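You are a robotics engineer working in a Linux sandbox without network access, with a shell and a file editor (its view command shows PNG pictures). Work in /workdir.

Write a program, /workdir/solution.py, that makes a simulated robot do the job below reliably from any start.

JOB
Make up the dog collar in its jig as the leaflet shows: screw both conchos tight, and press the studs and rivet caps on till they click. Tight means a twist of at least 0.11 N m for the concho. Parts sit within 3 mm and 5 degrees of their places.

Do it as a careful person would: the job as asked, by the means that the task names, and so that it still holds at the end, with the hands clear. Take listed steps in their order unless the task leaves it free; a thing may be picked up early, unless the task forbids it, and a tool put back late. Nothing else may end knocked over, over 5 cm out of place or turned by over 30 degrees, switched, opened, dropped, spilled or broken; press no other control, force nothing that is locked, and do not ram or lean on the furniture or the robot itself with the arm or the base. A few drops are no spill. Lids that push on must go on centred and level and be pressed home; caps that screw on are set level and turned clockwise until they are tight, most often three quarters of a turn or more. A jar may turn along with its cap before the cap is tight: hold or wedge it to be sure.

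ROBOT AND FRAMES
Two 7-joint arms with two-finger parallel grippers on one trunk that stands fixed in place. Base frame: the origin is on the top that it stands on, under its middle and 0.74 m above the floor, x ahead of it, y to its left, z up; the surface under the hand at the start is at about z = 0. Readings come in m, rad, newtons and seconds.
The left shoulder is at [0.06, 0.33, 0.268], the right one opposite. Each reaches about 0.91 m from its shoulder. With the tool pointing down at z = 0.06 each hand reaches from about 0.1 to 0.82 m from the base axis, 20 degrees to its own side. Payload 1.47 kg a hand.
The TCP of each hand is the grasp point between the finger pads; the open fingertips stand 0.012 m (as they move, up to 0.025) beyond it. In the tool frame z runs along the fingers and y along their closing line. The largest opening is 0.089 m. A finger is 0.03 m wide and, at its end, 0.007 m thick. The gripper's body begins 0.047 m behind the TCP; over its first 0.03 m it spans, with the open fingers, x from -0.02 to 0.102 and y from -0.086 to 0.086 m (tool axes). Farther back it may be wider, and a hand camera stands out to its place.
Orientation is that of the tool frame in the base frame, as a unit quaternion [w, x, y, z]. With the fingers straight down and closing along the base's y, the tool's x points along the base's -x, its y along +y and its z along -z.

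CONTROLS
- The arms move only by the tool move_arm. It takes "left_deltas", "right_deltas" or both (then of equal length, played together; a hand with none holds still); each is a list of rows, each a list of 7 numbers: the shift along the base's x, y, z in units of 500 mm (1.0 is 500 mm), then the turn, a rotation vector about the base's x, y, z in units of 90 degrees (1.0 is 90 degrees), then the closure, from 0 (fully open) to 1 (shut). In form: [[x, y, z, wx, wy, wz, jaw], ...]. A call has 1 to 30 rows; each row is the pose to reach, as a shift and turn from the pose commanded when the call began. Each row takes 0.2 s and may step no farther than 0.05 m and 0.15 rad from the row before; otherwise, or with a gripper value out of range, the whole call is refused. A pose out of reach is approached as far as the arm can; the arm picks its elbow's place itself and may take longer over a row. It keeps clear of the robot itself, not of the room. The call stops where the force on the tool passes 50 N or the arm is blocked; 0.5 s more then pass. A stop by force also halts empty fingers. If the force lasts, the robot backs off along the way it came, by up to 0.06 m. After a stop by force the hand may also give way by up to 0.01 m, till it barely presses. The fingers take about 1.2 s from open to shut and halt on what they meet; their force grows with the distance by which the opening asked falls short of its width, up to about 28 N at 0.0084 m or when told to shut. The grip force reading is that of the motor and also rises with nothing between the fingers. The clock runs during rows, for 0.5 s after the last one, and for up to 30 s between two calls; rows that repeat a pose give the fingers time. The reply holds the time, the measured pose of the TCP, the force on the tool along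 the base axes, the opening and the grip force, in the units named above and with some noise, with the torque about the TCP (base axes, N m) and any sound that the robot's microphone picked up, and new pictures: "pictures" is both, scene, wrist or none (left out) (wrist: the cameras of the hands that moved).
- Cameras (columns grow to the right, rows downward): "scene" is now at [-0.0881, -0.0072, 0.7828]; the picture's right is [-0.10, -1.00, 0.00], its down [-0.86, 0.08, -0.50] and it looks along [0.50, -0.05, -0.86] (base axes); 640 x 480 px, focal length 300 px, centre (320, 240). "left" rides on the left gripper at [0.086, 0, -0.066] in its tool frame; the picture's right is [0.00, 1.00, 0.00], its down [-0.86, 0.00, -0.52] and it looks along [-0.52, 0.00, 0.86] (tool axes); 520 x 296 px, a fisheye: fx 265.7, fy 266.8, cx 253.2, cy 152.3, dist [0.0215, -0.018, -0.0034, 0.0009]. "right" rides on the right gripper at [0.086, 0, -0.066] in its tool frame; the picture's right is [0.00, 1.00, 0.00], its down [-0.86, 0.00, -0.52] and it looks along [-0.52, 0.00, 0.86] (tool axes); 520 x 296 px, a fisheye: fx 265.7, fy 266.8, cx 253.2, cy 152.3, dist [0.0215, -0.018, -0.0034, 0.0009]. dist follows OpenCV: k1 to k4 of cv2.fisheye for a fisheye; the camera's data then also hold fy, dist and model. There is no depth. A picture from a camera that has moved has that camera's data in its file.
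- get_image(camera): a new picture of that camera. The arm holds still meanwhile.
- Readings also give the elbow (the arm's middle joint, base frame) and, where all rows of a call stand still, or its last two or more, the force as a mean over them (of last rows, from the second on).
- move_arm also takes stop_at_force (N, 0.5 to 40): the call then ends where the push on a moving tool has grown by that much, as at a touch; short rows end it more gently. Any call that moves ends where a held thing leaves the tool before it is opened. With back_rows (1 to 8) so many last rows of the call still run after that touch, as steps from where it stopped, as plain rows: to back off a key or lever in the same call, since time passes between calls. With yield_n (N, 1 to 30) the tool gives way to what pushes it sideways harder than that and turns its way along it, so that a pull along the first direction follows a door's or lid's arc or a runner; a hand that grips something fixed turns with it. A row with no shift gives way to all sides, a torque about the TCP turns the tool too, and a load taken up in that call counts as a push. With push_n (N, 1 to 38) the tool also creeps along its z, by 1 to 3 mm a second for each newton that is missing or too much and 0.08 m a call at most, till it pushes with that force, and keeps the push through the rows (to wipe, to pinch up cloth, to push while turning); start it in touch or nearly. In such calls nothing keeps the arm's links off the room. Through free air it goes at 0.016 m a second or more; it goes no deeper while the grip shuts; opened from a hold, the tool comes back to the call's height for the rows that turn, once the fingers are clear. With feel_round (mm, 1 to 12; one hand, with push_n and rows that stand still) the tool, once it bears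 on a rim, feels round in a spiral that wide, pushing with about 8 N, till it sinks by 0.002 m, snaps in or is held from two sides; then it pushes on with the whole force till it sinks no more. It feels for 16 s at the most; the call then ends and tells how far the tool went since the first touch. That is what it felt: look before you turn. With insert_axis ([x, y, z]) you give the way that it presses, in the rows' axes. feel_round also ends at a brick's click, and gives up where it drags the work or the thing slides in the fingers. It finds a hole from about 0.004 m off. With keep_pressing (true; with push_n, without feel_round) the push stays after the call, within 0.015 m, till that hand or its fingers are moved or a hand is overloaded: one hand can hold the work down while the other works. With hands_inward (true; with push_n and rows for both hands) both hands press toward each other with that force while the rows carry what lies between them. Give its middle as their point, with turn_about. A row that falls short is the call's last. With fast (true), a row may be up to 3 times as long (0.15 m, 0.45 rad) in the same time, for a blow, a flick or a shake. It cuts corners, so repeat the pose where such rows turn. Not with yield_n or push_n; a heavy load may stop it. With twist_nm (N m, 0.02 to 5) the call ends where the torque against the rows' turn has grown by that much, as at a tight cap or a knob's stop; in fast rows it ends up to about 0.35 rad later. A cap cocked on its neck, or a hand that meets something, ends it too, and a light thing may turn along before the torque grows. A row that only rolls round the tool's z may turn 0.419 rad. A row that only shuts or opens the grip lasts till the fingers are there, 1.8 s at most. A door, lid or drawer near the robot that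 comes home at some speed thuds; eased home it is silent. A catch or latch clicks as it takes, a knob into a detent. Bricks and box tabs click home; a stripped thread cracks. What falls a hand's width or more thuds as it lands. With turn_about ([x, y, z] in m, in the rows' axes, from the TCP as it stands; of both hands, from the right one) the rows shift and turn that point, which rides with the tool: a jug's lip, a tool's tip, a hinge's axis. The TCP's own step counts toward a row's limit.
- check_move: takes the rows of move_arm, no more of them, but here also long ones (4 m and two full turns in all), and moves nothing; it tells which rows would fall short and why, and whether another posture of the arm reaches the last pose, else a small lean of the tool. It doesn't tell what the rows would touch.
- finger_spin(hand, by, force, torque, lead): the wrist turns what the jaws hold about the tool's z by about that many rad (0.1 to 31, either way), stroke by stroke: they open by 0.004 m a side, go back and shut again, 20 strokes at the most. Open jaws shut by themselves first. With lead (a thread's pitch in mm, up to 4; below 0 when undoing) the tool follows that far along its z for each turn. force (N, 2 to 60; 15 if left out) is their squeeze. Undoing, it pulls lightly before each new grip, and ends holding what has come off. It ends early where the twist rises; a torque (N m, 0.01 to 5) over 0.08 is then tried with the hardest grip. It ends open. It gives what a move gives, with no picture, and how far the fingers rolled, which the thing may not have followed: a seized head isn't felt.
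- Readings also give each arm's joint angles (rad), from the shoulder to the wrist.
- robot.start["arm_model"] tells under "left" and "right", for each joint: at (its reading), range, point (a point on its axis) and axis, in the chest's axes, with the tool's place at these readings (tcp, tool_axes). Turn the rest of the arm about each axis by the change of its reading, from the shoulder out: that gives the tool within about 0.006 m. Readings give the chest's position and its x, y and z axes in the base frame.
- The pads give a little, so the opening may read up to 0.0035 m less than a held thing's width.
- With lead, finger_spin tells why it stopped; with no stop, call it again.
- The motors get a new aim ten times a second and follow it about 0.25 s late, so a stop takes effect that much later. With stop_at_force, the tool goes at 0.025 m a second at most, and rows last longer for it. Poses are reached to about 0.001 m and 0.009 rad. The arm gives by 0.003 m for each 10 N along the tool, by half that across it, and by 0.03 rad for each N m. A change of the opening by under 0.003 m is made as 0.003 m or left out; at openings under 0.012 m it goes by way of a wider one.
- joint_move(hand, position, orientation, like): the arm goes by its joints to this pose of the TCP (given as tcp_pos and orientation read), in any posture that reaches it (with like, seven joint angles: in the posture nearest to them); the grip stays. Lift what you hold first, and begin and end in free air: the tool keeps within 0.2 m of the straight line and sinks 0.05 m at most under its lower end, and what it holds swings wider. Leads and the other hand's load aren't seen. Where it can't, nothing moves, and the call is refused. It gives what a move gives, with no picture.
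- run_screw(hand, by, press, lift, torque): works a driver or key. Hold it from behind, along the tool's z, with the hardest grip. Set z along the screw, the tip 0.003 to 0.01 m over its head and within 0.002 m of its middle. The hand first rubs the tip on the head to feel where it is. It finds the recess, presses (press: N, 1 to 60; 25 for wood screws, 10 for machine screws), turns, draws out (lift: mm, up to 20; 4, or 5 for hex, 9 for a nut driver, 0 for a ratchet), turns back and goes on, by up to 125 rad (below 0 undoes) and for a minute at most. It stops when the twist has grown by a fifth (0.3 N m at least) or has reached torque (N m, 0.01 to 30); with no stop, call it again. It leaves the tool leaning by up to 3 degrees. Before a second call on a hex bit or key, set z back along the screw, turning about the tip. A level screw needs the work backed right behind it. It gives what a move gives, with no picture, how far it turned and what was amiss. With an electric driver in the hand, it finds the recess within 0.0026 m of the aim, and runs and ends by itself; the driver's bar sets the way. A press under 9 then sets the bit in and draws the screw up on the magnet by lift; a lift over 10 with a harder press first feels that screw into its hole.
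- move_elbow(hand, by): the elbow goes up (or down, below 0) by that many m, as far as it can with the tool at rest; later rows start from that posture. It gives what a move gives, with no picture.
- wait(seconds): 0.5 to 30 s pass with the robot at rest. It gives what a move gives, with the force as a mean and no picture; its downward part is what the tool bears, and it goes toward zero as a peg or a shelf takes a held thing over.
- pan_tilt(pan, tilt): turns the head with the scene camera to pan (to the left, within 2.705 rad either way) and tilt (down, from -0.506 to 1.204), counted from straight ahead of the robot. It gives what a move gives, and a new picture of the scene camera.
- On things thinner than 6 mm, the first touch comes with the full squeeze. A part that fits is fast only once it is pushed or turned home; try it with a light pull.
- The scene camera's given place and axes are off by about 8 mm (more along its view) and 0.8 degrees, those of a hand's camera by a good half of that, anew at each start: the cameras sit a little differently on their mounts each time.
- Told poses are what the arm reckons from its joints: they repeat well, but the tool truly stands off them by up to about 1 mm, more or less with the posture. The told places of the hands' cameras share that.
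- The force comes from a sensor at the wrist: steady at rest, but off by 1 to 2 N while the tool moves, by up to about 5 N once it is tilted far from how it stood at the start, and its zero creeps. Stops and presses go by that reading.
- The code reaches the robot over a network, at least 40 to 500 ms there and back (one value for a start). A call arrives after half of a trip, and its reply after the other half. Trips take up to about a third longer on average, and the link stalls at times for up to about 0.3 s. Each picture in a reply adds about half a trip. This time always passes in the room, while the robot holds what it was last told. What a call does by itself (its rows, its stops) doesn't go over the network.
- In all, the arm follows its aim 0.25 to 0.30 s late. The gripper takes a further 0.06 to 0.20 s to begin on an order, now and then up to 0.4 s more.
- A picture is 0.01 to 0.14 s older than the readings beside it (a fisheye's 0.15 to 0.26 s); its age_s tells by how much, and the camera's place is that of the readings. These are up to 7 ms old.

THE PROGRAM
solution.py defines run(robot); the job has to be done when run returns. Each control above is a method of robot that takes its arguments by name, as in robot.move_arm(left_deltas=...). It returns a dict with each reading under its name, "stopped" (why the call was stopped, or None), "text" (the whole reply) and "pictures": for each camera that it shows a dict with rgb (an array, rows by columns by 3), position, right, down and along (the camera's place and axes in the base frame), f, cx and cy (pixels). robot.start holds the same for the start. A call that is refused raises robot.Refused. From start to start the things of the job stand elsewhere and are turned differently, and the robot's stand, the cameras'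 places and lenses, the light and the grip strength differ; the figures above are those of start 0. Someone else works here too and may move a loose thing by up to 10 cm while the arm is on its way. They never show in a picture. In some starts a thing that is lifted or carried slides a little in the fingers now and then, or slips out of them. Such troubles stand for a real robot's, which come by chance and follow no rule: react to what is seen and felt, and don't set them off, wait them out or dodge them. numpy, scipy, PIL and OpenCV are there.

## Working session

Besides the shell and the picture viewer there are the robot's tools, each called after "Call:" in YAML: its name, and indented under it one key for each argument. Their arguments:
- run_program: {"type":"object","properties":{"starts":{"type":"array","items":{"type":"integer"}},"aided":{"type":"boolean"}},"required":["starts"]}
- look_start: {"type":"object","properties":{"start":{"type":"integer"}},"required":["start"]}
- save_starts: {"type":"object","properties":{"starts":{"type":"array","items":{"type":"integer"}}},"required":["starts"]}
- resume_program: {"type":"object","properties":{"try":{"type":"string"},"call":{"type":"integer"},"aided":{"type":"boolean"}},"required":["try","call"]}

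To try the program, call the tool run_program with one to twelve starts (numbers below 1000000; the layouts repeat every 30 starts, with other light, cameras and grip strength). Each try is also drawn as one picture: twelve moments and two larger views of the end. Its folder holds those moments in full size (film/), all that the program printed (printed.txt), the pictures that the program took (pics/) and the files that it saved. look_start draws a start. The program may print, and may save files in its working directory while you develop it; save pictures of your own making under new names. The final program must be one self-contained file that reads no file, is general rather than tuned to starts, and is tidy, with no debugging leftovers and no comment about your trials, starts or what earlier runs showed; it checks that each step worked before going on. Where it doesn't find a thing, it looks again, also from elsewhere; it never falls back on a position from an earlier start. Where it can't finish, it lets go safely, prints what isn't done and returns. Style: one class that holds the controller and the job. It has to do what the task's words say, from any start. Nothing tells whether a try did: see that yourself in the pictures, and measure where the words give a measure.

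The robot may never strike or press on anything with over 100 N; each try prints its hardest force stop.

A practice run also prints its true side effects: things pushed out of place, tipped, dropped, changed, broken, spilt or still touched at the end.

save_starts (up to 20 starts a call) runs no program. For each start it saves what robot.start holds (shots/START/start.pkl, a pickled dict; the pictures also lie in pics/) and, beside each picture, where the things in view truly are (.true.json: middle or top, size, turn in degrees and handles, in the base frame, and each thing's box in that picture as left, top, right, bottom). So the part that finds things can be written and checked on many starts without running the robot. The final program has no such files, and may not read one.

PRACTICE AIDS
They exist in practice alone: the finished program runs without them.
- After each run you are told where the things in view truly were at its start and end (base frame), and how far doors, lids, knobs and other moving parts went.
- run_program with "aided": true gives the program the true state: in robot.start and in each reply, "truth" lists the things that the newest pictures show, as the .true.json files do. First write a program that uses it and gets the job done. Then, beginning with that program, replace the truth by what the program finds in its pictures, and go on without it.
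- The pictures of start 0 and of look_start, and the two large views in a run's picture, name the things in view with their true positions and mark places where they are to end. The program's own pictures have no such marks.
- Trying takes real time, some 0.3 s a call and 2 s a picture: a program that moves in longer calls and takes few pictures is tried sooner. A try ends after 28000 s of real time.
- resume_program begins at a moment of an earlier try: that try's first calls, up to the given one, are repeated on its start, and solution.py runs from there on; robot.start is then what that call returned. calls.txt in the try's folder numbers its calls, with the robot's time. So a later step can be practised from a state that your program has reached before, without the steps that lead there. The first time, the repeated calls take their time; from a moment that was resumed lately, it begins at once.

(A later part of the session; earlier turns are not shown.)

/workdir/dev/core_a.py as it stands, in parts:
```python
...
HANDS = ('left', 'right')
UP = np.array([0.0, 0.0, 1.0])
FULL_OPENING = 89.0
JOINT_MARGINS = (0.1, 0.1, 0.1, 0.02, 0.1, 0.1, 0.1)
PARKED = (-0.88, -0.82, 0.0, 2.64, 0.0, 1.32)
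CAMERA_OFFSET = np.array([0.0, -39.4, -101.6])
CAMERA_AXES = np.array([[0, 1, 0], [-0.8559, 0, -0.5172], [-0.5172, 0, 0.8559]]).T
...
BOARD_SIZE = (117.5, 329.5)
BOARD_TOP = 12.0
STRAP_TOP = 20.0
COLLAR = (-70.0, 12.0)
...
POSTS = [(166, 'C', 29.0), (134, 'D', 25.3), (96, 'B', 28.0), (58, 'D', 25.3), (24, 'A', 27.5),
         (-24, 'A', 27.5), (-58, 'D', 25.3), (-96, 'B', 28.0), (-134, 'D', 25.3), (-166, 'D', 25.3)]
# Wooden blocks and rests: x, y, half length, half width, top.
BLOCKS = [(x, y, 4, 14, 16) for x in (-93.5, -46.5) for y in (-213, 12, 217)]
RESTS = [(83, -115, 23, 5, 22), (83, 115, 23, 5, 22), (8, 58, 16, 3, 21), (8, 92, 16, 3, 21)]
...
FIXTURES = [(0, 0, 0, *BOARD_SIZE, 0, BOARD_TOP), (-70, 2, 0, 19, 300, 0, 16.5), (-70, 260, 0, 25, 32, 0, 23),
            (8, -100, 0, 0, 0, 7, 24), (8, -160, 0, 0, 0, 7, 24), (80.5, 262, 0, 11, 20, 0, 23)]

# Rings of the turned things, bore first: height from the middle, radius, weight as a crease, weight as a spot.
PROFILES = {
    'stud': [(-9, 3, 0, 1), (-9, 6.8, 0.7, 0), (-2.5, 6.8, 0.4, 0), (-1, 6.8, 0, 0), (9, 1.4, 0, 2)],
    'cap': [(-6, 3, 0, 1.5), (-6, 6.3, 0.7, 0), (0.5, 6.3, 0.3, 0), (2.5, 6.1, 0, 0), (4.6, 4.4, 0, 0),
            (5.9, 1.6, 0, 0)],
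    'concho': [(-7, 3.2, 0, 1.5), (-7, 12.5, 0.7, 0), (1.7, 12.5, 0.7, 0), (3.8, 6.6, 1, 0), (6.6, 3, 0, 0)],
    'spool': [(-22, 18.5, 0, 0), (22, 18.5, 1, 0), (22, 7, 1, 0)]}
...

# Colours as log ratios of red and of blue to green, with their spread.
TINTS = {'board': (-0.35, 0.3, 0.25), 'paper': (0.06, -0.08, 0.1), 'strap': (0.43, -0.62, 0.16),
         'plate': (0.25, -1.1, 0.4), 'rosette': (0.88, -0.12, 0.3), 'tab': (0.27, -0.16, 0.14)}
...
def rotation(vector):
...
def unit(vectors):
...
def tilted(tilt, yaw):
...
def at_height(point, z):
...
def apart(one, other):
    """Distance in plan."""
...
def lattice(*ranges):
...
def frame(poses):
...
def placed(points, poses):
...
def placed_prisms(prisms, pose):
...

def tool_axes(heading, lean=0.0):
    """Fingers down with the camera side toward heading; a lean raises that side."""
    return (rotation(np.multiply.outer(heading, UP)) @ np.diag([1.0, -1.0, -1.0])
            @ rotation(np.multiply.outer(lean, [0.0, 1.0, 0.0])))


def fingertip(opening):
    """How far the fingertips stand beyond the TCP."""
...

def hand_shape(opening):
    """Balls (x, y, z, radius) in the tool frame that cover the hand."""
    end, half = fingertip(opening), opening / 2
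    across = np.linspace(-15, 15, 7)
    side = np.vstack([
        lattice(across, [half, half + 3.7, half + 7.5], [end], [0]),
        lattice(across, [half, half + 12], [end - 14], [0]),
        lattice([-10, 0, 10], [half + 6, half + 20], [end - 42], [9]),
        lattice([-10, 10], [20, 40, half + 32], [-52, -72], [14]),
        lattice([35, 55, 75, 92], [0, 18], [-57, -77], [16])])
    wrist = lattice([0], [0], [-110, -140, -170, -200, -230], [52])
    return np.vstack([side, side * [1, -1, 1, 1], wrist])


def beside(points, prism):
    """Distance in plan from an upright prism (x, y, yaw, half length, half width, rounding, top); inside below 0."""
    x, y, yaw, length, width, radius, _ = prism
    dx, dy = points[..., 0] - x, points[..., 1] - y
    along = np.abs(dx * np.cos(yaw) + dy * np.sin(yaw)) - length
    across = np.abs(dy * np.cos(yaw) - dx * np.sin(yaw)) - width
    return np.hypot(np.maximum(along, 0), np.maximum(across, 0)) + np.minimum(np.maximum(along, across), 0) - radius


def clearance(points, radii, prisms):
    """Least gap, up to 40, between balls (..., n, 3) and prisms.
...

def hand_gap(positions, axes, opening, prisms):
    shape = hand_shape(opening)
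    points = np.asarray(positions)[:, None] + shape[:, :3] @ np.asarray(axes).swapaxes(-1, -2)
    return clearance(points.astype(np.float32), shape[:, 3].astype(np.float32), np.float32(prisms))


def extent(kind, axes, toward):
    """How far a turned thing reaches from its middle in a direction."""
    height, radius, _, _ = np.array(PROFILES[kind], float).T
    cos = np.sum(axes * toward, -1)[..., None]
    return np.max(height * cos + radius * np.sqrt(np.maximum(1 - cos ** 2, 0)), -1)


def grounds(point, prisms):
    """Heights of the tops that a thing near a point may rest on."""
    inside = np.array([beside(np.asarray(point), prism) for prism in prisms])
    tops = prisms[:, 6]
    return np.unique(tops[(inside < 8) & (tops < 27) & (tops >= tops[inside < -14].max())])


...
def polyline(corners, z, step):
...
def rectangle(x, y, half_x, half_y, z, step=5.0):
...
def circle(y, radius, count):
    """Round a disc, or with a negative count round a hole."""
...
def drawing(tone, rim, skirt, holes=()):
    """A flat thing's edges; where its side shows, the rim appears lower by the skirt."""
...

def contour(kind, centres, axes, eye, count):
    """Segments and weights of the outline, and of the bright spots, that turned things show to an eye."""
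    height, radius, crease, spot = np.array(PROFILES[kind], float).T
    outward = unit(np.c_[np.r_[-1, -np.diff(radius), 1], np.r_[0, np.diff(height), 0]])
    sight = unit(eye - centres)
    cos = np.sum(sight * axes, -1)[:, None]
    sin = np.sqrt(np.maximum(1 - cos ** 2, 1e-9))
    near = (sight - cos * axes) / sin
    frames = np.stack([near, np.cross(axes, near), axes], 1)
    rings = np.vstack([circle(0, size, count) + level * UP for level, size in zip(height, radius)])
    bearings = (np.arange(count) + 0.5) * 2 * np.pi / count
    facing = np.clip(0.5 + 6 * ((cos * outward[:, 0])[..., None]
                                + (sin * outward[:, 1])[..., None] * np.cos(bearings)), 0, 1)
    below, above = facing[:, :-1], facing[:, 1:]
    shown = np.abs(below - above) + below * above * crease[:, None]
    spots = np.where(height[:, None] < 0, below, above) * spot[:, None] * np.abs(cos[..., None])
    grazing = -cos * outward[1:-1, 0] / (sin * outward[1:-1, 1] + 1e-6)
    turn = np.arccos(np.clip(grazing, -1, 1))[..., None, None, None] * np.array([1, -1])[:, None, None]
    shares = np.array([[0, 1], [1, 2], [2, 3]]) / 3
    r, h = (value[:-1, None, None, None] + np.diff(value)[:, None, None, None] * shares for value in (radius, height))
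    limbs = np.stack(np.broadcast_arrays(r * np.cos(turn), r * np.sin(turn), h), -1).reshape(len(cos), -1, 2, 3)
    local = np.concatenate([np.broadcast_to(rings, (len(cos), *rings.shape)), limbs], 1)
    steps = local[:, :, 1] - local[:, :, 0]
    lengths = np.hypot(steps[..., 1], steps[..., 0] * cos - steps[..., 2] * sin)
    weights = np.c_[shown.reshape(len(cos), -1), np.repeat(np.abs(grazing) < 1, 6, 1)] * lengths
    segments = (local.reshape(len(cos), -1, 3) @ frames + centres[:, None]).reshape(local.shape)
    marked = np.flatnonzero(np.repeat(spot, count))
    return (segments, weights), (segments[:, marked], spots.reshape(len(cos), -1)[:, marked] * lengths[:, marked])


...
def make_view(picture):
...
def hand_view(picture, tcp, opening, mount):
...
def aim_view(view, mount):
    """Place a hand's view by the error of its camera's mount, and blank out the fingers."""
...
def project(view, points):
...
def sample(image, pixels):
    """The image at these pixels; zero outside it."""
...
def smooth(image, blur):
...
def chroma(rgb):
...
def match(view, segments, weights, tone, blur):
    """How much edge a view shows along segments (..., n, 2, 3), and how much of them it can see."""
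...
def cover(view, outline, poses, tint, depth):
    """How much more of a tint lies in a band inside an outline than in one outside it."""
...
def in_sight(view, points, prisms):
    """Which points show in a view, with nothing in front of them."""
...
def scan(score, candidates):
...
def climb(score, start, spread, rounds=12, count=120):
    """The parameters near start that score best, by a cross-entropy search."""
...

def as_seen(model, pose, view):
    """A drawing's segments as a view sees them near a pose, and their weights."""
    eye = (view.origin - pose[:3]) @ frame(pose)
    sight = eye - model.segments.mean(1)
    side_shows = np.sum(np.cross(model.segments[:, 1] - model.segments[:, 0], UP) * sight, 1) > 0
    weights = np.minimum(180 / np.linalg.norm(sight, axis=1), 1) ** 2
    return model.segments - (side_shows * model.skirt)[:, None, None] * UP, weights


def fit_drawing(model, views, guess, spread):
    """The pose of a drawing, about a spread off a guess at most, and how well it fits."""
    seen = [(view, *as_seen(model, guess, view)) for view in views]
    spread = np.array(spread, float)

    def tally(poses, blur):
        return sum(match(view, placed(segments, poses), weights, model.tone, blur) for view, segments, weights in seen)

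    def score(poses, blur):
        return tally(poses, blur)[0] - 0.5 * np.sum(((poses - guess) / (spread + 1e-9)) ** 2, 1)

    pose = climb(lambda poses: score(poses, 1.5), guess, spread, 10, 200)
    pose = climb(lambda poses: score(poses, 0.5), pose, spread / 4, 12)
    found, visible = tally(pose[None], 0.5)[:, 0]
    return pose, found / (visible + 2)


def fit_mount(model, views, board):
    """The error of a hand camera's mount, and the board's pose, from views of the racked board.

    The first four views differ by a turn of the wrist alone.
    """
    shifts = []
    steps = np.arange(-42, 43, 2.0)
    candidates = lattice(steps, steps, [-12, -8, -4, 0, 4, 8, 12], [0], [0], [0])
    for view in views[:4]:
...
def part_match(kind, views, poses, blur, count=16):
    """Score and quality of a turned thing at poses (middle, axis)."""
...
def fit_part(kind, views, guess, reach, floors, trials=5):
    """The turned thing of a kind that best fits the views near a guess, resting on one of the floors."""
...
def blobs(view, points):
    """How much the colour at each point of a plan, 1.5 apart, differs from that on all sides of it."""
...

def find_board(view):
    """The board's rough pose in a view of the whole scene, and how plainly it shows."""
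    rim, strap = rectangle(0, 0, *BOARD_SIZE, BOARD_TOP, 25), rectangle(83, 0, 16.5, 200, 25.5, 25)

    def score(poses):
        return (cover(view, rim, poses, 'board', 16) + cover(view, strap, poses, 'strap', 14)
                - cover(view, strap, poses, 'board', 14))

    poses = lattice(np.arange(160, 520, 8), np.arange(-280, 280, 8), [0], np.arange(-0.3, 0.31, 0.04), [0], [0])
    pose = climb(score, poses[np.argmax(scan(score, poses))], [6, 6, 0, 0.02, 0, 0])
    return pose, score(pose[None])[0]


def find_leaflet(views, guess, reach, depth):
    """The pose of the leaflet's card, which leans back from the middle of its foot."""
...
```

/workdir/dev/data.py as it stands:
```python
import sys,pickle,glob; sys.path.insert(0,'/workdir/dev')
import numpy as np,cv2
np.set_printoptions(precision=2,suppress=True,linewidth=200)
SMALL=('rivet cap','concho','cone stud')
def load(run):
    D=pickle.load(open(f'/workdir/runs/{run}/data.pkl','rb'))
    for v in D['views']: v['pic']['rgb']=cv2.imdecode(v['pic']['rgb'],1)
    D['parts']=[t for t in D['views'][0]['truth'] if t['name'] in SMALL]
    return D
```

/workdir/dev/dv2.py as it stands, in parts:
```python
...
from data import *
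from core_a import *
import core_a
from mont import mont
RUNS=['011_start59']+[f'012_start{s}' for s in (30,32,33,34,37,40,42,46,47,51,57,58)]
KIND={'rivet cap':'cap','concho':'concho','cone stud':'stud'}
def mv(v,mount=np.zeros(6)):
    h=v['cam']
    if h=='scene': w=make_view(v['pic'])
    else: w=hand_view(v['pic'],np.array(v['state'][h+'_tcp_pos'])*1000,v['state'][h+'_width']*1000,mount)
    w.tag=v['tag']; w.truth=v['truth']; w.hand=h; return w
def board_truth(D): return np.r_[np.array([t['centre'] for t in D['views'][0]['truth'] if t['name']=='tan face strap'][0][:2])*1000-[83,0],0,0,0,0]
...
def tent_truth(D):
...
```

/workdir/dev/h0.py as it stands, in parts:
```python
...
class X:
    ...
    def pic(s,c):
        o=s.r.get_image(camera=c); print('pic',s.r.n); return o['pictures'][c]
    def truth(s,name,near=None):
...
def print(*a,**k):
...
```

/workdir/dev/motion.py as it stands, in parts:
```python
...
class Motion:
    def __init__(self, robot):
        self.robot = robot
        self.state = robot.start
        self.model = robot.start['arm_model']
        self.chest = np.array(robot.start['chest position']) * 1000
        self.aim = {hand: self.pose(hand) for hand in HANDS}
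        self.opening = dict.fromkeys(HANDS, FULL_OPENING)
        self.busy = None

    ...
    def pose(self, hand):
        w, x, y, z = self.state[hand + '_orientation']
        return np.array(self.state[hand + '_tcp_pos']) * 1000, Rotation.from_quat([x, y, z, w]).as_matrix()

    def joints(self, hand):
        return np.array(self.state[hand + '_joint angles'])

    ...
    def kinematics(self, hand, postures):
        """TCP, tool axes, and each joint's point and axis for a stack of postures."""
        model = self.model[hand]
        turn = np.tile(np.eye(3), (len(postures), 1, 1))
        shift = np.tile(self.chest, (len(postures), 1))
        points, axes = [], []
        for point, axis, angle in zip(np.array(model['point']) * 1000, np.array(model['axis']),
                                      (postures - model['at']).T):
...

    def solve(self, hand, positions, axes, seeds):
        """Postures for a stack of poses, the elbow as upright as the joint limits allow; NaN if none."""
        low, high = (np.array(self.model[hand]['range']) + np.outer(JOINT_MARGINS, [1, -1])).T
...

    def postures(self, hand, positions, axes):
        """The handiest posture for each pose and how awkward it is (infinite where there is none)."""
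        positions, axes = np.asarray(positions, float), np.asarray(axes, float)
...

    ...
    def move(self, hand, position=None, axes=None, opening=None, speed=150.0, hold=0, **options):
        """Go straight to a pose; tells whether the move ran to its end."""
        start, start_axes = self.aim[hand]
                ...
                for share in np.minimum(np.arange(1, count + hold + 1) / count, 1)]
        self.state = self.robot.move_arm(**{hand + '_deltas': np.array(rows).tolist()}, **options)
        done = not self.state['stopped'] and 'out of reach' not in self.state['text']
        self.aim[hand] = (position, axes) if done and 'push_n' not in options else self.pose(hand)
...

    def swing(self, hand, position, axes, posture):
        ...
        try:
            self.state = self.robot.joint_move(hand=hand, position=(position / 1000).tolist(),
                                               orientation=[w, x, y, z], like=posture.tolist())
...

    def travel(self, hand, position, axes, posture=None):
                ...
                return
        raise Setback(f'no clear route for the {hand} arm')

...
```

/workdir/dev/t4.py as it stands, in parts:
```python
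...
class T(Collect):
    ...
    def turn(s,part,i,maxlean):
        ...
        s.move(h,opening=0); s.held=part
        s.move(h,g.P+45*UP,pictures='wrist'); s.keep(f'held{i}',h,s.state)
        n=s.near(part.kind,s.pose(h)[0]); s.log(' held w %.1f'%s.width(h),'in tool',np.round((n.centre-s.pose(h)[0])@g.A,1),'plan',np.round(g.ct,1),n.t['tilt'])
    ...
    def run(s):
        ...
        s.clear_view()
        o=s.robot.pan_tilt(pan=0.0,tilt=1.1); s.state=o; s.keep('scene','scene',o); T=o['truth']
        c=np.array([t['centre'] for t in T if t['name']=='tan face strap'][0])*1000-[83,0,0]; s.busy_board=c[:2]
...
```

```bash
cd /workdir; cat > /tmp/a.py <<'E'
import sys,time; sys.path.insert(0,'/workdir/dev')
from dv2 import *
CAL=pickle.load(open('dev/cal2.pkl','rb'))
CARD=drawing('bright',polyline(np.array([[170,210],[0,210],[0,-210],[170,-210]]),0,20),0)
for run in RUNS:
    D=load(run); b=board_truth(D); tt=tent_truth(D); tt=np.r_[placed([-79.5,0,0],tt),tt[3:]]
    sv=mv(D['views'][0]); p,s=find_board(sv); t=time.time()
    lf=find_leaflet([sv],np.r_[p[0]+260,p[1],0,0,0,-1.03],180,14)
    allv=[mv(v,CAL[run,v['cam']][0]) for v in D['views'] if v['tag'] in('cal','survey')]
    bb=CAL[run,'right'][1]; t=time.time()
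    l2,q=fit_drawing(CARD,allv,lf+(bb-p)*[1,1,0,0,0,0],[6,8,0,0.015,0,0])
    print(run[-2:],'leaf',(l2-tt)[[0,1]],'%.0f q %.2f %.1fs'%((l2-tt)[3]*1000,q,time.time()-t))
E
OMP_NUM_THREADS=1 python3 /tmp/a.py
```

```text
59 leaf [ 3.72 -3.15] 1 q 0.88 1.3s
30 leaf [2.96 1.13] -5 q 1.01 1.1s
32 leaf [ 4.32 -3.07] 4 q 1.12 1.1s
33 leaf [ 3.99 -3.34] -2 q 1.19 1.1s
34 leaf [ 4.15 -5.68] 6 q 1.11 1.0s
37 leaf [  4.17 -22.67] 1 q 0.82 1.1s
40 leaf [2.88 7.31] -8 q 1.10 1.0s
42 leaf [ 3.69 -2.36] 7 q 1.13 1.1s
46 leaf [ 3.72 -3.31] 2 q 1.16 1.1s
47 leaf [2.35 3.62] -0 q 1.29 1.2s
51 leaf [4.28 4.82] -5 q 1.02 1.4s
57 leaf [ 3.37 -0.39] -10 q 1.19 1.1s
58 leaf [3.53 4.5 ] 10 q 1.10 1.1s
```

```bash
cd /workdir; cat > /tmp/a.py <<'E'
import sys,time; sys.path.insert(0,'/workdir/dev')
from dv2 import *
CAL=pickle.load(open('dev/cal2.pkl','rb'))
def prisms_of(b,lf):
    P=FIXTURES+[(x,y,0,l,w,0,t) for x,y,l,w,t in BLOCKS+RESTS]+[(-70,12+y,0,0,0,2.5,t) for y,_,t in POSTS]
    P+=[(83,0,0,16.5,200,0,25.5),(8,75,0,11,36,0,23),(8,-100,0,0,0,18,24),(8,-160,0,0,0,18,24),(81,277,0,14,3,0,51)]
    L=[(120+159*k/12-4,0,0,120,220,0,265*(k+1)/12) for k in range(12)]
    return np.vstack([[(0,0,0,2000,2000,0,0),(60,330,0,0,0,65,330),(60,-330,0,0,0,65,330),(40,0,0,0,0,55,800)],placed_prisms(P,b),placed_prisms(L,lf*[1,1,1,1,0,0])])
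ALL=[];ims=[]
for run in RUNS:
    D=load(run); b=CAL[run,'right'][1]; P=prisms_of(b,CAL[run,'leaflet'])
    views=[mv(v,CAL[run,v['cam']][0]) for v in D['views'] if v['tag'] in('cal','survey')]
    T=np.array([t['centre'] for t in D['parts']])*1000
    xs,ys=np.arange(-170,260,1.5),np.arange(-490,480,1.5); t=time.time()
    pts=lattice(b[0]+xs,b[1]+ys,[7]).reshape(len(xs),len(ys),3); pts[...,2]+=12*(beside(pts,P[4])<0)
    best=np.zeros(len(T)); F=[]
    for v in views:
        s=blobs(v,pts); pk=(s==cv2.dilate(s,np.ones((9,9))))&(s>0.1)&(np.linalg.norm(pts-v.origin,axis=-1)<300)
        p=pts[pk]; ss=s[pk]
        if not len(p): continue
        ok=in_sight(v,p,P)&(clearance(p[:,None]-5*UP,0,P)>3)
        for q,z in zip(p[ok],ss[ok]):
            d=apart(T,q); c=sample(chroma(smooth(v.rgb,2.5)),project(v,q[None]))[0]
            if d.min()<9: best[d.argmin()]=max(best[d.argmin()],z); ALL.append((KIND[D['parts'][d.argmin()]['name']],z,d.min(),*c))
            elif d.min()>16: F.append((z,*(q-b[:3])[:2]))
    F=np.array(sorted(F,reverse=True))
    print(run[-2:],np.sort(best)[:4],'false',[(F[:,0]>t).sum() for t in(0.1,0.15,0.2,0.3)],[tuple(np.round(f*[100,1,1]).astype(int).tolist()) for f in F[:7]],'%.1fs'%(time.time()-t))
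for k in('stud','cap','concho'):
    A=np.array([a[1:] for a in ALL if a[0]==k]); print(k,len(A),np.percentile(A,[0,2,50,98,100],axis=0).T.round(2).tolist())
E
OMP_NUM_THREADS=1 python3 /tmp/a.py
```

```text
59 [0.22 0.23 0.24 0.25] false [np.int64(128), np.int64(77), np.int64(64), np.int64(32)] [(150, -53, -448), (52, -11, -109), (52, -6, -176), (50, 32, -448), (50, 13, -121), (50, 22, 74), (43, -24, -421)] 3.4s
30 [0.31 0.34 0.35 0.43] false [np.int64(133), np.int64(71), np.int64(53), np.int64(21)] [(133, -53, -446), (49, 32, -445), (45, -26, -420), (42, 115, -49), (42, 115, -58), (35, -14, -424), (35, -46, -10)] 3.2s
32 [0.23 0.26 0.28 0.33] false [np.int64(133), np.int64(73), np.int64(58), np.int64(20)] [(122, -50, -448), (49, 34, -445), (49, -5, -176), (48, -23, -420), (47, 22, 74), (45, 115, 12), (43, 124, -95)] 3.0s
33 [0.27 0.28 0.33 0.4 ] false [np.int64(92), np.int64(52), np.int64(43), np.int64(14)] [(119, -52, -445), (49, 32, -445), (46, -24, -420), (46, 2, -181), (42, 115, 136), (33, -84, -416), (33, 62, 130)] 2.9s
34 [0.18 0.2  0.27 0.33] false [np.int64(120), np.int64(62), np.int64(53), np.int64(17)] [(117, -52, -446), (57, 24, -175), (51, 0, -120), (47, 32, -445), (47, 22, 74), (43, -26, -420), (39, 22, 76)] 3.3s
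37 [0.25 0.26 0.26 0.3 ] false [np.int64(106), np.int64(55), np.int64(46), np.int64(13)] [(127, -52, -445), (54, 10, -181), (54, 19, -118), (52, 34, -443), (48, 0, -120), (46, -23, -418), (46, 16, -120)] 3.1s
40 [0.28 0.32 0.33 0.4 ] false [np.int64(111), np.int64(60), np.int64(52), np.int64(17)] [(133, -54, -446), (51, 31, -446), (47, -26, -421), (47, 0, -119), (41, 82, 206), (38, 82, 208), (37, 85, 206)] 3.2s
42 [0.23 0.33 0.36 0.42] false [np.int64(130), np.int64(73), np.int64(57), np.int64(17)] [(132, -52, -447), (50, 34, -447), (49, 22, 74), (46, -24, -420), (34, 22, 76), (34, 109, 119), (33, -46, -12)] 3.1s
46 [0.   0.24 0.29 0.32] false [np.int64(97), np.int64(53), np.int64(41), np.int64(11)] [(138, -53, -446), (54, 32, -445), (50, -24, -420), (48, 0, -120), (37, -89, -414), (36, -22, -436), (34, -47, 41)] 3.1s
47 [0.24 0.3  0.3  0.3 ] false [np.int64(110), np.int64(51), np.int64(40), np.int64(16)] [(134, -52, -448), (54, 32, -446), (53, -24, -420), (37, -6, 74), (36, -23, -436), (36, -89, -414), (34, -47, 40)] 3.2s
51 [0.27 0.31 0.35 0.44] false [np.int64(126), np.int64(66), np.int64(52), np.int64(20)] [(133, -53, -447), (113, 157, -116), (56, 18, -119), (51, 32, -445), (47, -24, -420), (45, 115, -67), (36, -12, -420)] 4.0s
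57 [0.23 0.25 0.27 0.3 ] false [np.int64(122), np.int64(63), np.int64(50), np.int64(12)] [(127, -52, -446), (54, 16, -120), (49, 34, -445), (47, 22, 74), (46, -23, -420), (34, -83, -420), (33, -46, -12)] 3.3s
58 [0.25 0.26 0.34 0.35] false [np.int64(111), np.int64(61), np.int64(48), np.int64(12)] [(125, -52, -448), (48, 13, -121), (46, 32, -446), (46, -24, -419), (45, 115, 60), (35, -84, -418), (33, 115, 59)] 3.2s
stud 222 [[0.13, 0.18, 0.33, 0.5, 0.53], [0.21, 0.39, 2.49, 7.35, 8.66], [-0.06, -0.02, 0.03, 0.1, 0.13], [-0.19, -0.16, -0.05, 0.02, 0.08]]
cap 118 [[0.32, 0.39, 1.01, 1.28, 1.36], [0.46, 0.59, 3.66, 6.45, 7.75], [0.09, 0.15, 0.24, 0.33, 0.34], [-1.08, -1.05, -0.84, -0.57, -0.54]]
concho 87 [[0.22, 0.23, 0.68, 0.81, 0.84], [0.85, 0.96, 2.87, 8.41, 8.83], [-1.04, -1.0, -0.8, 0.09, 0.1], [-0.15, -0.14, -0.05, 0.02, 0.04]]
```

```bash
cd /workdir; python3 - <<'E'
s=open('/tmp/a.py').read()
s=s.replace("d=apart(T,q); c=sample(chroma(smooth(v.rgb,2.5)),project(v,q[None]))[0]","d=apart(T,q); c=sample(chroma(smooth(v.rgb,2.0)),project(v,q[None]))[0]\n            if z<0.4 and not (abs(c[0]-0.03)<0.13 and abs(c[1]+0.05)<0.2): continue\n            if c[0]>0.42 or c[1]>0.15: continue")
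s=s.replace("[(F[:,0]>t).sum() for","[int((F[:,0]>t).sum()) for").replace("for f in F[:7]","for f in F[F[:,2]>-410][:6]")
s=s.replace("    F=np.array(sorted","    if best.min()<0.19: print('  weak',D['parts'][best.argmin()],T[best.argmin()]-b[:3])\n    F=np.array(sorted")
open('/tmp/a.py','w').write(s)
E
OMP_NUM_THREADS=1 python3 /tmp/a.py
```

```text
59 [0.22 0.23 0.24 0.25] false [44, 26, 22, 8] [(39, -6, 72), (36, 62, -90), (33, -8, 74), (32, -46, -182), (31, 22, 76), (30, 62, 96)] 3.7s
30 [0.31 0.34 0.35 0.43] false [37, 21, 19, 5] [(42, 115, -49), (42, 115, -58), (34, -47, -186), (31, 103, 96), (29, 62, -97), (29, 103, -132)] 3.5s
32 [0.23 0.26 0.28 0.33] false [37, 23, 22, 7] [(47, 22, 74), (45, 115, 12), (43, 124, -95), (41, 124, -95), (40, 114, 68), (29, 112, 65)] 3.3s
33 [0.27 0.28 0.33 0.4 ] false [30, 20, 18, 5] [(42, 115, 136), (33, 62, 130), (33, -6, 74), (28, 62, 96), (27, -6, 76), (27, 104, -97)] 3.1s
  weak {'name': 'cone stud', 'centre': [0.466, -0.312, 0.009], 'size': [0.014, 0.014, 0.018], 'yaw': -19.0, 'tilt': 0, 'foot_top_z': [0.0, 0.018]} [ 136.27 -306.88    9.  ]
34 [0.18 0.2  0.27 0.33] false [46, 28, 24, 4] [(31, -46, 41), (31, 103, 95), (30, 103, 95), (30, -47, -182), (29, -47, -190), (28, 62, -97)] 3.2s
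37 [0.25 0.26 0.26 0.3 ] false [30, 16, 13, 2] [(31, 103, 95), (30, 103, -97), (28, 104, -106), (28, 103, 95), (27, 104, -96), (26, 106, 136)] 3.0s
40 [0.28 0.32 0.33 0.4 ] false [37, 26, 21, 7] [(41, 82, 206), (33, -6, 76), (33, 62, 131), (32, 103, -91), (30, -47, 40), (29, 103, -89)] 3.0s
42 [0.23 0.33 0.36 0.42] false [22, 17, 14, 3] [(34, 109, 119), (29, 103, 100), (29, 103, -95), (27, 22, 76), (26, -98, -408), (25, -6, 77)] 3.1s
  weak {'name': 'concho', 'centre': [0.376, -0.33, 0.019], 'size': [0.025, 0.025, 0.014], 'yaw': 150.0, 'tilt': 0, 'foot_top_z': [0.012, 0.026]} [  45.57 -324.99   19.  ]
46 [0.   0.24 0.29 0.32] false [54, 29, 23, 4] [(34, -47, 41), (32, -46, -10), (32, 62, 132), (30, -47, 192), (30, -47, 41), (30, -47, -236)] 3.1s
47 [0.24 0.3  0.3  0.3 ] false [56, 32, 24, 9] [(37, -6, 74), (34, -47, 40), (33, 103, -96), (33, 62, 132), (32, -47, 191), (31, 62, -91)] 2.9s
51 [0.27 0.31 0.35 0.44] false [30, 18, 16, 5] [(113, 157, -116), (45, 115, -67), (33, 103, -91), (30, 103, 92), (30, 62, -92), (30, 103, 90)] 3.1s
57 [0.23 0.25 0.27 0.3 ] false [44, 30, 25, 3] [(47, 22, 74), (30, 103, 89), (30, 103, -96), (29, 103, 96), (29, 22, 76), (29, -46, -182)] 3.4s
58 [0.25 0.26 0.34 0.35] false [34, 23, 18, 3] [(45, 115, 60), (30, 103, -96), (30, 103, -91), (28, -47, -182), (28, 62, -96), (27, -100, -409)] 3.2s
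stud 222 [[0.13, 0.18, 0.33, 0.5, 0.53], [0.21, 0.39, 2.49, 7.35, 8.66], [-0.04, -0.02, 0.03, 0.11, 0.14], [-0.21, -0.16, -0.04, 0.02, 0.07]]
cap 114 [[0.44, 0.57, 1.01, 1.28, 1.36], [0.46, 0.57, 3.55, 6.38, 7.17], [0.14, 0.16, 0.25, 0.34, 0.38], [-1.22, -1.16, -0.87, -0.61, -0.54]]
concho 87 [[0.22, 0.23, 0.68, 0.81, 0.84], [0.85, 0.96, 2.87, 8.41, 8.83], [-1.07, -1.05, -0.87, 0.1, 0.11], [-0.15, -0.14, -0.05, 0.02, 0.04]]
```

```bash
cd /workdir; python3 - <<'E'
s=open('dev/core_a.py').read()
def rep(a,b):
    global s
    assert s.count(a)==1,a
    s=s.replace(a,b)
i=s.index('def hand_shape'); j=s.index('def beside')
s=s[:i]+'''def hand_shape(openings):
    """Balls (x, y, z, radius) in the tool frame that cover the hand."""
    across = np.linspace(-15, 15, 7)
    finger = np.vstack([lattice(across, [0, 3.7, 7.5], [0], [0]), lattice(across, [0, 12], [-14], [0]),
                        lattice([-10, 0, 10], [6, 20], [-42], [9]), lattice([-10, 10], [32], [-74, -94], [14])])
    body = np.vstack([lattice([-10, 10], [-40, -20, 20, 40], [-52, -72], [14]),
                      lattice([35, 55, 75, 92], [-18, 0, 18], [-57, -77], [16]),
                      lattice([0], [0], [-110, -140, -170, -200, -230], [52])])
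    finger = finger + np.stack(np.broadcast_arrays(0, openings / 2, fingertip(openings), 0), -1)[..., None, :]
    return np.concatenate([finger, finger * [1, -1, 1, 1], np.broadcast_to(body, finger.shape[:-2] + body.shape)], -2)


'''+s[j:]
i=s.index('def hand_gap'); j=s.index('def extent')
s=s[:i]+'''def hand_gap(positions, axes, openings, prisms):
    shape = hand_shape(openings).astype(np.float32)
    points = np.asarray(positions)[:, None] + shape[..., :3] @ np.asarray(axes).swapaxes(-1, -2)
    return clearance(points.astype(np.float32), shape[..., 3], np.float32(prisms))


'''+s[j:]
rep('''def grounds(point, prisms):''','''def footprint(part):
    """The prism round a turned thing."""
    yaw = np.arctan2(part.axis[1], part.axis[0])
    ahead, left, behind, top = extent(part.kind, part.axis, tilted(np.pi / 2 * np.array([1, 1, 1, 0]),
                                                                   yaw + np.pi / 2 * np.arange(4)))
    rounding = min(ahead, left) * part.axis[2] ** 4
    return (*(part.centre + tilted(np.pi / 2, yaw) * (ahead - behind) / 2)[:2], yaw,
            (ahead + behind) / 2 - rounding, left - rounding, rounding, part.centre[2] + top)


def landing(kind, centres, axes, widths, leans):
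    """The TCP's height at which a part, given in the tool frame, is let go at a lean, and how badly it lands.

    Best it lands upright; on its side it is half way there.
    """
    down = tilted(leans, np.pi)
    lowest = np.sum(centres * down, -1) + extent(kind, axes, down)
    corner = 15 * np.abs(np.sin(leans)) + fingertip(widths) * np.cos(leans) + 0.7
    tilt = np.degrees(np.arccos(np.clip(-np.sum(axes * down, -1), -1, 1)))
    cost = np.minimum(0.04 * tilt + 0.5 * np.maximum(tilt - 25, 0), 12 + 0.3 * np.abs(tilt - 90))
    return np.maximum(lowest, corner), cost + 2 * np.maximum(corner - lowest, 0) + 0.5 * np.abs(leans)


def grounds(point, prisms):''')
rep('''def as_seen(model, pose, view):''','''def as_seen(model, pose, view):''')
i=s.index('def fit_drawing'); j=s.index('def fit_mount')
s=s[:i]+'''def fit_drawings(models, views, guess, spread):
    """The pose, about a spread off a guess at most, that fits drawings to views, and how well they fit."""
    seen = [(view, model.tone, *as_seen(model, guess, view)) for view in views for model in models]
    spread = np.array(spread, float)

    def tally(poses, blur):
        return sum(match(view, placed(segments, poses), weights, tone, blur) for view, tone, segments, weights in seen)

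    def score(poses, blur):
        return tally(poses, blur)[0] - 0.5 * np.sum(((poses - guess) / (spread + 1e-9)) ** 2, 1)

    pose = climb(lambda poses: score(poses, 1.5), guess, spread, 10, 200)
    pose = climb(lambda poses: score(poses, 0.5), pose, spread / 4, 12)
    found, visible = tally(pose[None], 0.5)[:, 0]
    return pose, found / (visible + 2)


'''+s[j:]
i=s.index('def find_board')
s=s[:i]+'''def find_rough(score, xs, ys, yaws, z=0.0, pitch=0.0):
    """The best pose in a range, and its score."""
    poses = lattice(xs, ys, [z], yaws, [0], [pitch])
    pose = climb(score, poses[np.argmax(scan(score, poses))], [4, 4, 0, 0.02, 0, 0])
    return pose, score(pose[None])[0]
'''
rep('''def contour(kind''','''def joined(*models):
    """One drawing from pairs of a drawing and its place."""
    return SimpleNamespace(tone=models[0][0].tone, skirt=np.concatenate([model.skirt for model, _ in models]),
                           segments=np.vstack([model.segments + place for model, place in models]))


def make_flat(name, post):
    """A flat part that goes over the posts, with its places on the board (of its top) and the ways to grip it.

    A grip is the heading of the hand, the width, and the place of the pads along the part.
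    """
    x, y = COLLAR
    quarter, eighths = np.pi / 2, np.arange(8) * np.pi / 4
    if name == 'strap':
        flat = SimpleNamespace(
            look=drawing('bright', rectangle(0, 0, 16.5, 200, 0, 10), 1.7, [place for place, _, _ in POSTS]),
            thickness=3.5, rack=(83, 0, 25.5), seat=(x, y, STRAP_TOP), turns=(0, np.pi),
            prisms=[(0, 0, 0, 16.5, 200, 0, 0)], grips=lattice([quarter, -quarter], [33], [0, -25, 25, -50, 50]))
    elif name == 'plate':
        flat = SimpleNamespace(
            look=drawing('yellow', rectangle(0, 0, 11, 36.3, 0), 1, (-24, 24)),
            thickness=2, rack=(8, 75, 23), seat=(x, y, STRAP_TOP + 2), turns=(0, np.pi),
            prisms=[(0, 0, 0, 11, 36.3, 0, 0)],
            grips=np.vstack([lattice([0, np.pi], [72.6], [0]), lattice([quarter, -quarter], [22], [0])]))
    elif name == 'rosette':
        flat = SimpleNamespace(
            look=drawing('red', circle(0, 17.5, 24), 2.5, [0]),
            thickness=3, rack=(8, -100 if post > 0 else -160, 24), seat=(x, y + post, STRAP_TOP + 3), turns=eighths,
            prisms=[(0, 0, 0, 0, 0, 18, 0)], grips=lattice(eighths, [35.5], [0]))
    else:
        flat = SimpleNamespace(
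            look=drawing('dark', polyline(np.array([[-11, 10], [-11, -20], [11, -20], [11, 10]]), 0, 3), 4),
            thickness=4, rack=(80.5, 262, 25), seat=(x, y + post + 10, STRAP_TOP + 4), turns=[0],
            prisms=[(0, 0, 0, 11, 20, 0, 0), (0, 15, 0, 14, 3, 0, 26)], grips=lattice([quarter, -quarter], [22], [-14]))
    flat.name, flat.pose, flat.done = name, None, False
    return flat


def contour(kind''')
open('dev/core_a.py','w').write(s)
E
cat > dev/core_b.py <<'E'


class CollarMaker:
    """Works with one hand at a time; a step that goes wrong raises RuntimeError and is tried afresh."""

    def __init__(self, robot):
        self.robot = robot
        self.state = robot.start
        self.arms = robot.start['arm_model']
        self.chest = np.array(robot.start['chest position']) * 1000
        self.hand, self.aim, self.opening = None, None, FULL_OPENING
        self.mounts = {hand: np.zeros(6) for hand in HANDS}
        self.board = self.leaflet = self.grip = None
        self.strap = make_flat('strap', 0)
        self.flats = [self.strap, make_flat('plate', 0)]
        self.flats += [make_flat('rosette' if letter == 'B' else 'tab', y) for y, letter, _ in POSTS if letter in 'BC']
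        self.posts = [SimpleNamespace(name=f'{FASTENERS[letter][0]} on post {number}', kind=FASTENERS[letter][0],
                                      seat=STRAP_TOP + FASTENERS[letter][1], place=(COLLAR[0], COLLAR[1] + y, tip),
                                      letter=letter, covered=False, done=False)
                      for number, (y, letter, tip) in enumerate(POSTS, 1)]
        self.parts, self.troubles = [], []
        self.clicked, self.setbacks = False, 0
        self.random = np.random.default_rng(0)

    # Readings and kinematics

    def pose(self):
        w, x, y, z = self.state[self.hand + '_orientation']
        return np.array(self.state[self.hand + '_tcp_pos']) * 1000, Rotation.from_quat([x, y, z, w]).as_matrix()

    def joints(self, hand):
        return np.array(self.state[hand + '_joint angles'])

    def width(self):
        return self.state[self.hand + '_width'] * 1000

    def shoulder(self, hand):
        return self.chest + np.array(self.arms[hand]['point'][0]) * 1000

    def kinematics(self, hand, postures):
        """TCP, tool axes, and each joint's point and axis for a stack of postures."""
        arm = self.arms[hand]
        turn = np.tile(np.eye(3), (len(postures), 1, 1))
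        shift = np.tile(self.chest, (len(postures), 1))
        points, axes = [], []
        for point, axis, angle in zip(np.array(arm['point']) * 1000, np.array(arm['axis']), (postures - arm['at']).T):
            points.append(turn @ point + shift)
            axes.append(turn @ axis)
            turn = turn @ rotation(np.outer(angle, axis))
            shift = points[-1] - turn @ point
        tcp = turn @ (np.array(arm['tcp']) * 1000) + shift
        return tcp, turn @ np.array(arm['tool_axes']).T, np.stack(points, 1), np.stack(axes, 1)

    def solve(self, hand, positions, axes, seeds):
        """Postures for a stack of poses, the elbow as upright as the joint limits allow; NaN if none."""
        low, high = (np.array(self.arms[hand]['range']) + np.outer(JOINT_MARGINS, [1, -1])).T
        postures = np.array(seeds, float)
        for step in range(30):
            tcp, tool, points, hinges = self.kinematics(hand, postures)
            error = np.c_[(positions - tcp) / 300, Rotation.from_matrix(axes @ tool.swapaxes(1, 2)).as_rotvec()]
            jacobian = np.concatenate([np.cross(hinges, tcp[:, None] - points) / 300, hinges], 2)
            beyond = np.clip(postures, low, high) - postures
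            pull, stiffness = beyond.copy(), (beyond != 0) + 1e-4
            if step < 24:
                pull[:, 2] -= 2e-3 * postures[:, 2]
                stiffness[:, 2] += 2e-3
            change = np.linalg.solve(jacobian @ jacobian.swapaxes(1, 2) + stiffness[:, None] * np.eye(7),
                                     jacobian @ error[..., None] + pull[..., None])[..., 0]
            postures += change * np.minimum(1, 0.4 / (np.abs(change).max(1, keepdims=True) + 1e-9))
        postures[(np.abs(error).max(1) > 5e-3) | (np.abs(beyond).max(1) > 0.01)] = np.nan
        return postures

    def postures(self, hand, positions, axes):
        """The handiest posture for each pose and how awkward it is (infinite where there is none)."""
        positions, axes = np.asarray(positions, float), np.asarray(axes, float)
        reach = positions - 240 * axes[:, :, 2] - self.shoulder(hand)
        bearing = np.arctan2(reach[:, 1], reach[:, 0]) * self.arms[hand]['axis'][0][2]
        best, cost = np.full((len(positions), 7), np.nan), np.full(len(positions), np.inf)
        for swing, wrist in ((0, 0), (0, 1.3), (0, -1.3), (0.8, 0), (-0.8, 0), (1.6, 1.6), (-1.6, -1.6)):
            todo = np.flatnonzero(cost > 0.6)
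            if not len(todo):
                break
            seeds = np.tile([0.0, 0.1, swing, 2.3, wrist, 0.7 + abs(wrist) / 2, 0.0], (len(todo), 1))
            seeds[:, 0] = bearing[todo] - swing
            _, tool, _, hinges = self.kinematics(hand, seeds)
            seeds[:, 6] = np.arctan2(np.sum(np.cross(tool[:, :, 1], axes[todo, :, 1]) * hinges[:, 6], 1),
                                     np.sum(tool[:, :, 1] * axes[todo, :, 1], 1))
            found = self.solve(hand, positions[todo], axes[todo], seeds)
            awkward = (2 * np.abs(found[:, 2]) + 0.3 * np.abs(found[:, 4]) + 2 * np.maximum(1.2 - found[:, 3], 0)
                       + 8 * np.maximum(0.2 - found[:, 5], 0) + 4 * np.maximum(np.abs(found[:, 6]) - 2.7, 0))
            better = awkward < cost[todo]
            best[todo[better]], cost[todo[better]] = found[better], awkward[better]
        return best, cost

    def forearm_gap(self, hand, postures, prisms):
        points = self.kinematics(hand, postures)[2]
        forearm = points[:, [5]] + np.array([0, 0.25, 0.5])[:, None] * (points[:, [3]] - points[:, [5]])
        return clearance(forearm, np.full(3, 60.0), prisms)

    def choose(self, positions, axes, costs):
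        """The hand, the index and the posture of the best of some poses, given their costs for each hand.

        After setbacks, chance has a say, so that what failed is not done the same way again.
        """
        prisms, best = self.obstacles(), (np.inf,)
        for hand in sorted(costs, key=lambda hand: hand != self.hand):
            cost = costs[hand] + self.random.exponential(0.01 + 0.4 * self.setbacks, len(positions))
            cost += 1.5 * (hand != self.hand)
            order = np.argsort(cost)[:480]
            for batch in np.array_split(order, 1 + len(order) // 80):
                batch = batch[cost[batch] < best[0] - 0.3]
                if not len(batch):
                    break
                postures, awkward = self.postures(hand, positions[batch], axes[batch])
                reached = np.isfinite(awkward)
                if reached.any():
                    batch, postures = batch[reached], postures[reached]
                    total = cost[batch] + 2 * awkward[reached] + 0.3 * np.abs(postures - self.joints(hand)).max(1)
                    total[self.forearm_gap(hand, postures, prisms) < 8] = np.inf
                    if total.min() < best[0]:
                        best = total.min(), hand, batch[total.argmin()], postures[total.argmin()]
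        if not np.isfinite(best[0]):
            raise RuntimeError('no hand can get there')
        return best[1:]

    # What is where

    def fixed_obstacles(self):
        """The table, the robot's own bases, the leaflet, the bench's far ends and the jig."""
        prisms = [[(0, 0, 0, 2000, 2000, 0, 0), (40, 0, 0, 0, 0, 55, 800)],
                  [(*self.shoulder(hand)[:2], 0, 0, 0, 65, 330) for hand in HANDS]]
        if self.board is not None:
            card = [(114 + 159 * share, 0, 0, 120, 222, 0, 265 * (share + 1 / 16)) for share in np.arange(16) / 16]
            jig = FIXTURES + [(x, y, 0, length, width, 0, top) for x, y, length, width, top in BLOCKS + RESTS]
            jig += [(*post.place[:2], 0, 0, 0, 2.5, post.place[2]) for post in self.posts]
            jig += [(*post.place[:2], 0, 0, 0, PROFILES[post.kind][1][1], post.seat - 2 * PROFILES[post.kind][0][0])
                    for post in self.posts if post.covered]
            prisms += [placed_prisms(card, self.leaflet * [1, 1, 1, 1, 0, 0]), placed_prisms(jig, self.board)]
        return np.vstack(prisms)

    def obstacles(self, *left_out):
        left_out = [id(thing) for thing in (*left_out, self.grip and self.grip.thing)]
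        prisms = [self.fixed_obstacles()]
        if self.board is not None:
            prisms += [placed_prisms(BENCH_ENDS, self.board)]
            prisms += [placed_prisms(flat.prisms, flat.pose) for flat in self.flats if id(flat) not in left_out]
        return np.vstack(prisms + [footprint(part) for part in self.parts if id(part) not in left_out])

    def on_board(self, place):
        """The pose of a place on the board."""
        return np.r_[placed(place, self.board), self.board[3], 0, 0]

    # Moves

    def command(self, control, **arguments):
        try:
            self.state = getattr(self.robot, control)(**arguments)
        except self.robot.Refused as refusal:
            raise RuntimeError(f'{control} was refused: {refusal}') from None
        self.clicked |= 'snap' in self.state['text']
        if self.grip and ('left the tool' in (self.state['stopped'] or '') or self.width() < 4):
            self.aim = self.pose()
            self.let_go()
            raise RuntimeError('the part slipped out of the fingers')
        return not self.state['stopped'] and 'out of reach' not in self.state['text']

    def move(self, position=None, axes=None, opening=None, speed=120.0, hold=0, **options):
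        """Go straight to a pose; tells whether the move ran to its end."""
        start, start_axes = self.aim
        position = start if position is None else np.asarray(position, float)
        axes = start_axes if axes is None else axes
        if opening is not None:
            self.opening = float(np.clip(opening, 0, FULL_OPENING))
        shift = position - start
        turn = Rotation.from_matrix(axes @ start_axes.T).as_rotvec()
        count = int(np.clip(np.ceil(max(np.linalg.norm(shift) / (0.2 * speed), np.linalg.norm(turn) / 0.12)), 1, 24))
        rows = [[*(shift * share / 500), *(turn * share / (np.pi / 2)), 1 - self.opening / FULL_OPENING]
                for share in np.minimum(np.arange(1, count + hold + 1) / count, 1)]
        done = self.command('move_arm', **{self.hand + '_deltas': np.array(rows).tolist()}, **options)
        self.aim = (position, axes) if done and 'push_n' not in options else self.pose()
        return done

    def steer(self, position, axes=None, **options):
        """Move on to a place, allowing for the error with which the last one was reached."""
        return self.move(position + np.clip(self.aim[0] - self.pose()[0], -1, 1) * [0.7, 0.7, 0], axes, **options)

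    def rise(self, height):
        position = self.aim[0]
        if position[2] < height:
            self.move(at_height(position, height))

    def take_over(self, hand):
        self.hand = hand
        self.aim, self.opening = self.pose(), self.width()

    def travel(self, hand, position, axes, like):
        """Go to a pose in free air, in a posture like the given one, by a route that keeps clear of everything."""
        if hand != self.hand:
            if self.hand:
                self.park()
            self.take_over(hand)
        now, prisms = self.joints(hand), self.obstacles()
        posture = self.solve(hand, position[None], axes[None], [like])[0]
        if np.isnan(posture).any():
            raise RuntimeError(f'out of the reach of the {hand} arm')

        def gap(postures):
            tcp, tool, _, _ = self.kinematics(hand, postures)
            gaps = [hand_gap(tcp, tool, self.width(), prisms), self.forearm_gap(hand, postures, prisms)]
            if self.grip:
                gaps.append(clearance(tcp[:, None] + self.grip.load @ tool.swapaxes(1, 2), 3.0, prisms))
            return np.min(gaps)

        seeds = np.array([now, posture, (now + posture) / 2])
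        margin = min(12.0, gap(seeds[:2]) - 2)
        for height, limit in ((120, 900), (200, 350), (300, 330)):
            places, tools, _, _ = self.kinematics(hand, seeds)
            outward = (places - self.shoulder(hand)) * [1, 1, 0]
            places += outward * np.maximum(300 / np.linalg.norm(outward, axis=1, keepdims=True) - 1, 0)
            places[:, 0], places[:, 2] = np.minimum(places[:, 0], limit), np.maximum(places[:, 2], height)
            first, last, middle = zip(places, tools, self.solve(hand, places, tools, seeds))
            for vias in ([], [middle], [last], [first], [first, last], [first, middle, last]):
                route = vias + [(position, axes, posture)]
                corners = np.array([now] + [stop[2] for stop in route])
                if np.isfinite(corners).all() and margin <= gap(np.vstack([
                        np.linspace(a, b, 8 + int(14 * np.abs(b - a).max())) for a, b in zip(corners, corners[1:])])):
                    for stop in route:
                        self.swing(*stop)
                    return
        raise RuntimeError(f'no clear route for the {hand} arm')

    def swing(self, position, axes, posture):
        x, y, z, w = Rotation.from_matrix(axes).as_quat().tolist()
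        done = self.command('joint_move', hand=self.hand, position=(position / 1000).tolist(),
                            orientation=[w, x, y, z], like=posture.tolist())
        self.aim = (position, axes) if done else self.pose()
        if not done:
            raise RuntimeError(f'the {self.hand} arm was stopped on its way')

    def park(self):
        posture = np.array([*PARKED, np.clip(self.joints(self.hand)[6], -2.4, 2.4)])
        position, axes, _, _ = self.kinematics(self.hand, posture[None])
        self.travel(self.hand, position[0], axes[0], posture)
        self.hand = None

    # Looking

    def photograph(self, position=None, opening=None):
        self.move(position, opening=opening, hold=1, pictures='wrist')
        pictures = self.state['pictures']
        if self.hand not in pictures:
            self.command('get_image', camera=self.hand)
        return hand_view(self.state['pictures'][self.hand], self.pose()[0], self.width(), self.mounts[self.hand])

    def shoot(self, hand, position, heading):
        """A picture from a given place."""
        axes = tool_axes(heading)
        self.travel(hand, position, axes, self.choose(position[None], axes[None], {hand: 0})[2])
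        return self.photograph(opening=FULL_OPENING)

    def look_at(self, point, count, views=(), height=68):
        """The given views and so many more of a point, each from a new side."""
        grid = lattice(np.arange(12) * np.pi / 6, [-35, 0, 35], [-50, 0, 50], [0])
        axes = tool_axes(grid[:, 0])
        positions = at_height(point, max(point[2], 12) + height) + (axes @ grid[:, 1:, None])[..., 0]
        sights = unit(positions + axes @ CAMERA_AXES @ CAMERA_OFFSET - point)
        prisms = self.obstacles()
        others = prisms[[beside(point, prism) > 3 for prism in prisms]]
        hidden = np.maximum(9 - clearance(point + sights[:, None] * np.arange(15, 150, 8)[:, None], 1e-3, others), 0)
        base = np.where(hand_gap(positions, axes, FULL_OPENING, prisms) > 10, 0.4 * hidden, np.inf)
        views = list(views)
        for _ in range(count):
            alike = np.max([sights @ unit(view.origin - point) for view in views] + [0.7 + 0 * base], 0)
            cost = base - 6 * np.arccos(np.minimum(alike, 1))
            hand, best, posture = self.choose(positions, axes, dict.fromkeys(HANDS, cost))
            self.travel(hand, positions[best], axes[best], posture)
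            views.append(self.photograph(opening=FULL_OPENING))
        return views

    def overview(self):
        """Park both hands and find the board and the leaflet with the head's camera."""
        for hand in HANDS:
            self.take_over(hand)
            x, y, z = self.aim[0]
            self.move([min(x, 330), y, max(z, 330)], speed=200)
        for hand in HANDS:
            self.take_over(hand)
            self.park()
        rim, strap = rectangle(0, 0, *BOARD_SIZE, BOARD_TOP, 25), self.strap.look.rim[::3] + self.strap.rack
        for pan, tilt in self.random.normal((0, 1.1), (0.2, 0.03), (4, 2)) if self.setbacks else [(0, 1.1)]:
            self.command('pan_tilt', pan=float(pan), tilt=float(min(tilt, 1.2)))
            view = make_view(self.state['pictures']['scene'])
            yaws = np.arange(-0.3, 0.31, 0.04)
            board, plainness = find_rough(
                lambda poses: cover(view, rim, poses, 'board', 16) + cover(view, strap, poses, 'strap', 14)
                - cover(view, strap, poses, 'board', 14), np.arange(160, 520, 8), np.arange(-280, 280, 8), yaws)
            if plainness > 0.6:
                self.board = board
                self.leaflet, _ = find_rough(lambda poses: cover(view, leaflet_card().rim, poses, 'paper', 14),
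                                             board[0] + np.arange(130, 400, 8), board[1] + np.arange(-240, 240, 8),
                                             yaws, pitch=-np.arctan2(265, 159))
                for flat in self.flats:
                    flat.pose = self.on_board(flat.rack)
                return
        raise RuntimeError('the jig is not to be seen')

    def sweep(self, hand, across):
        """Pictures from the middle of the board to beyond its end on a hand's side."""
        side, views = np.sign(self.shoulder(hand)[1]), []
        for number, along in enumerate(range(-10, 440, 110)):
            position = placed([across - 40 * (number % 2), side * along, 150], self.board)
            try:
                views.append(self.shoot(hand, position, self.board[3] - side * np.pi / 2))
            except RuntimeError as setback:
                print(f'A view is left out: {setback}.')
        return views

    def survey(self):
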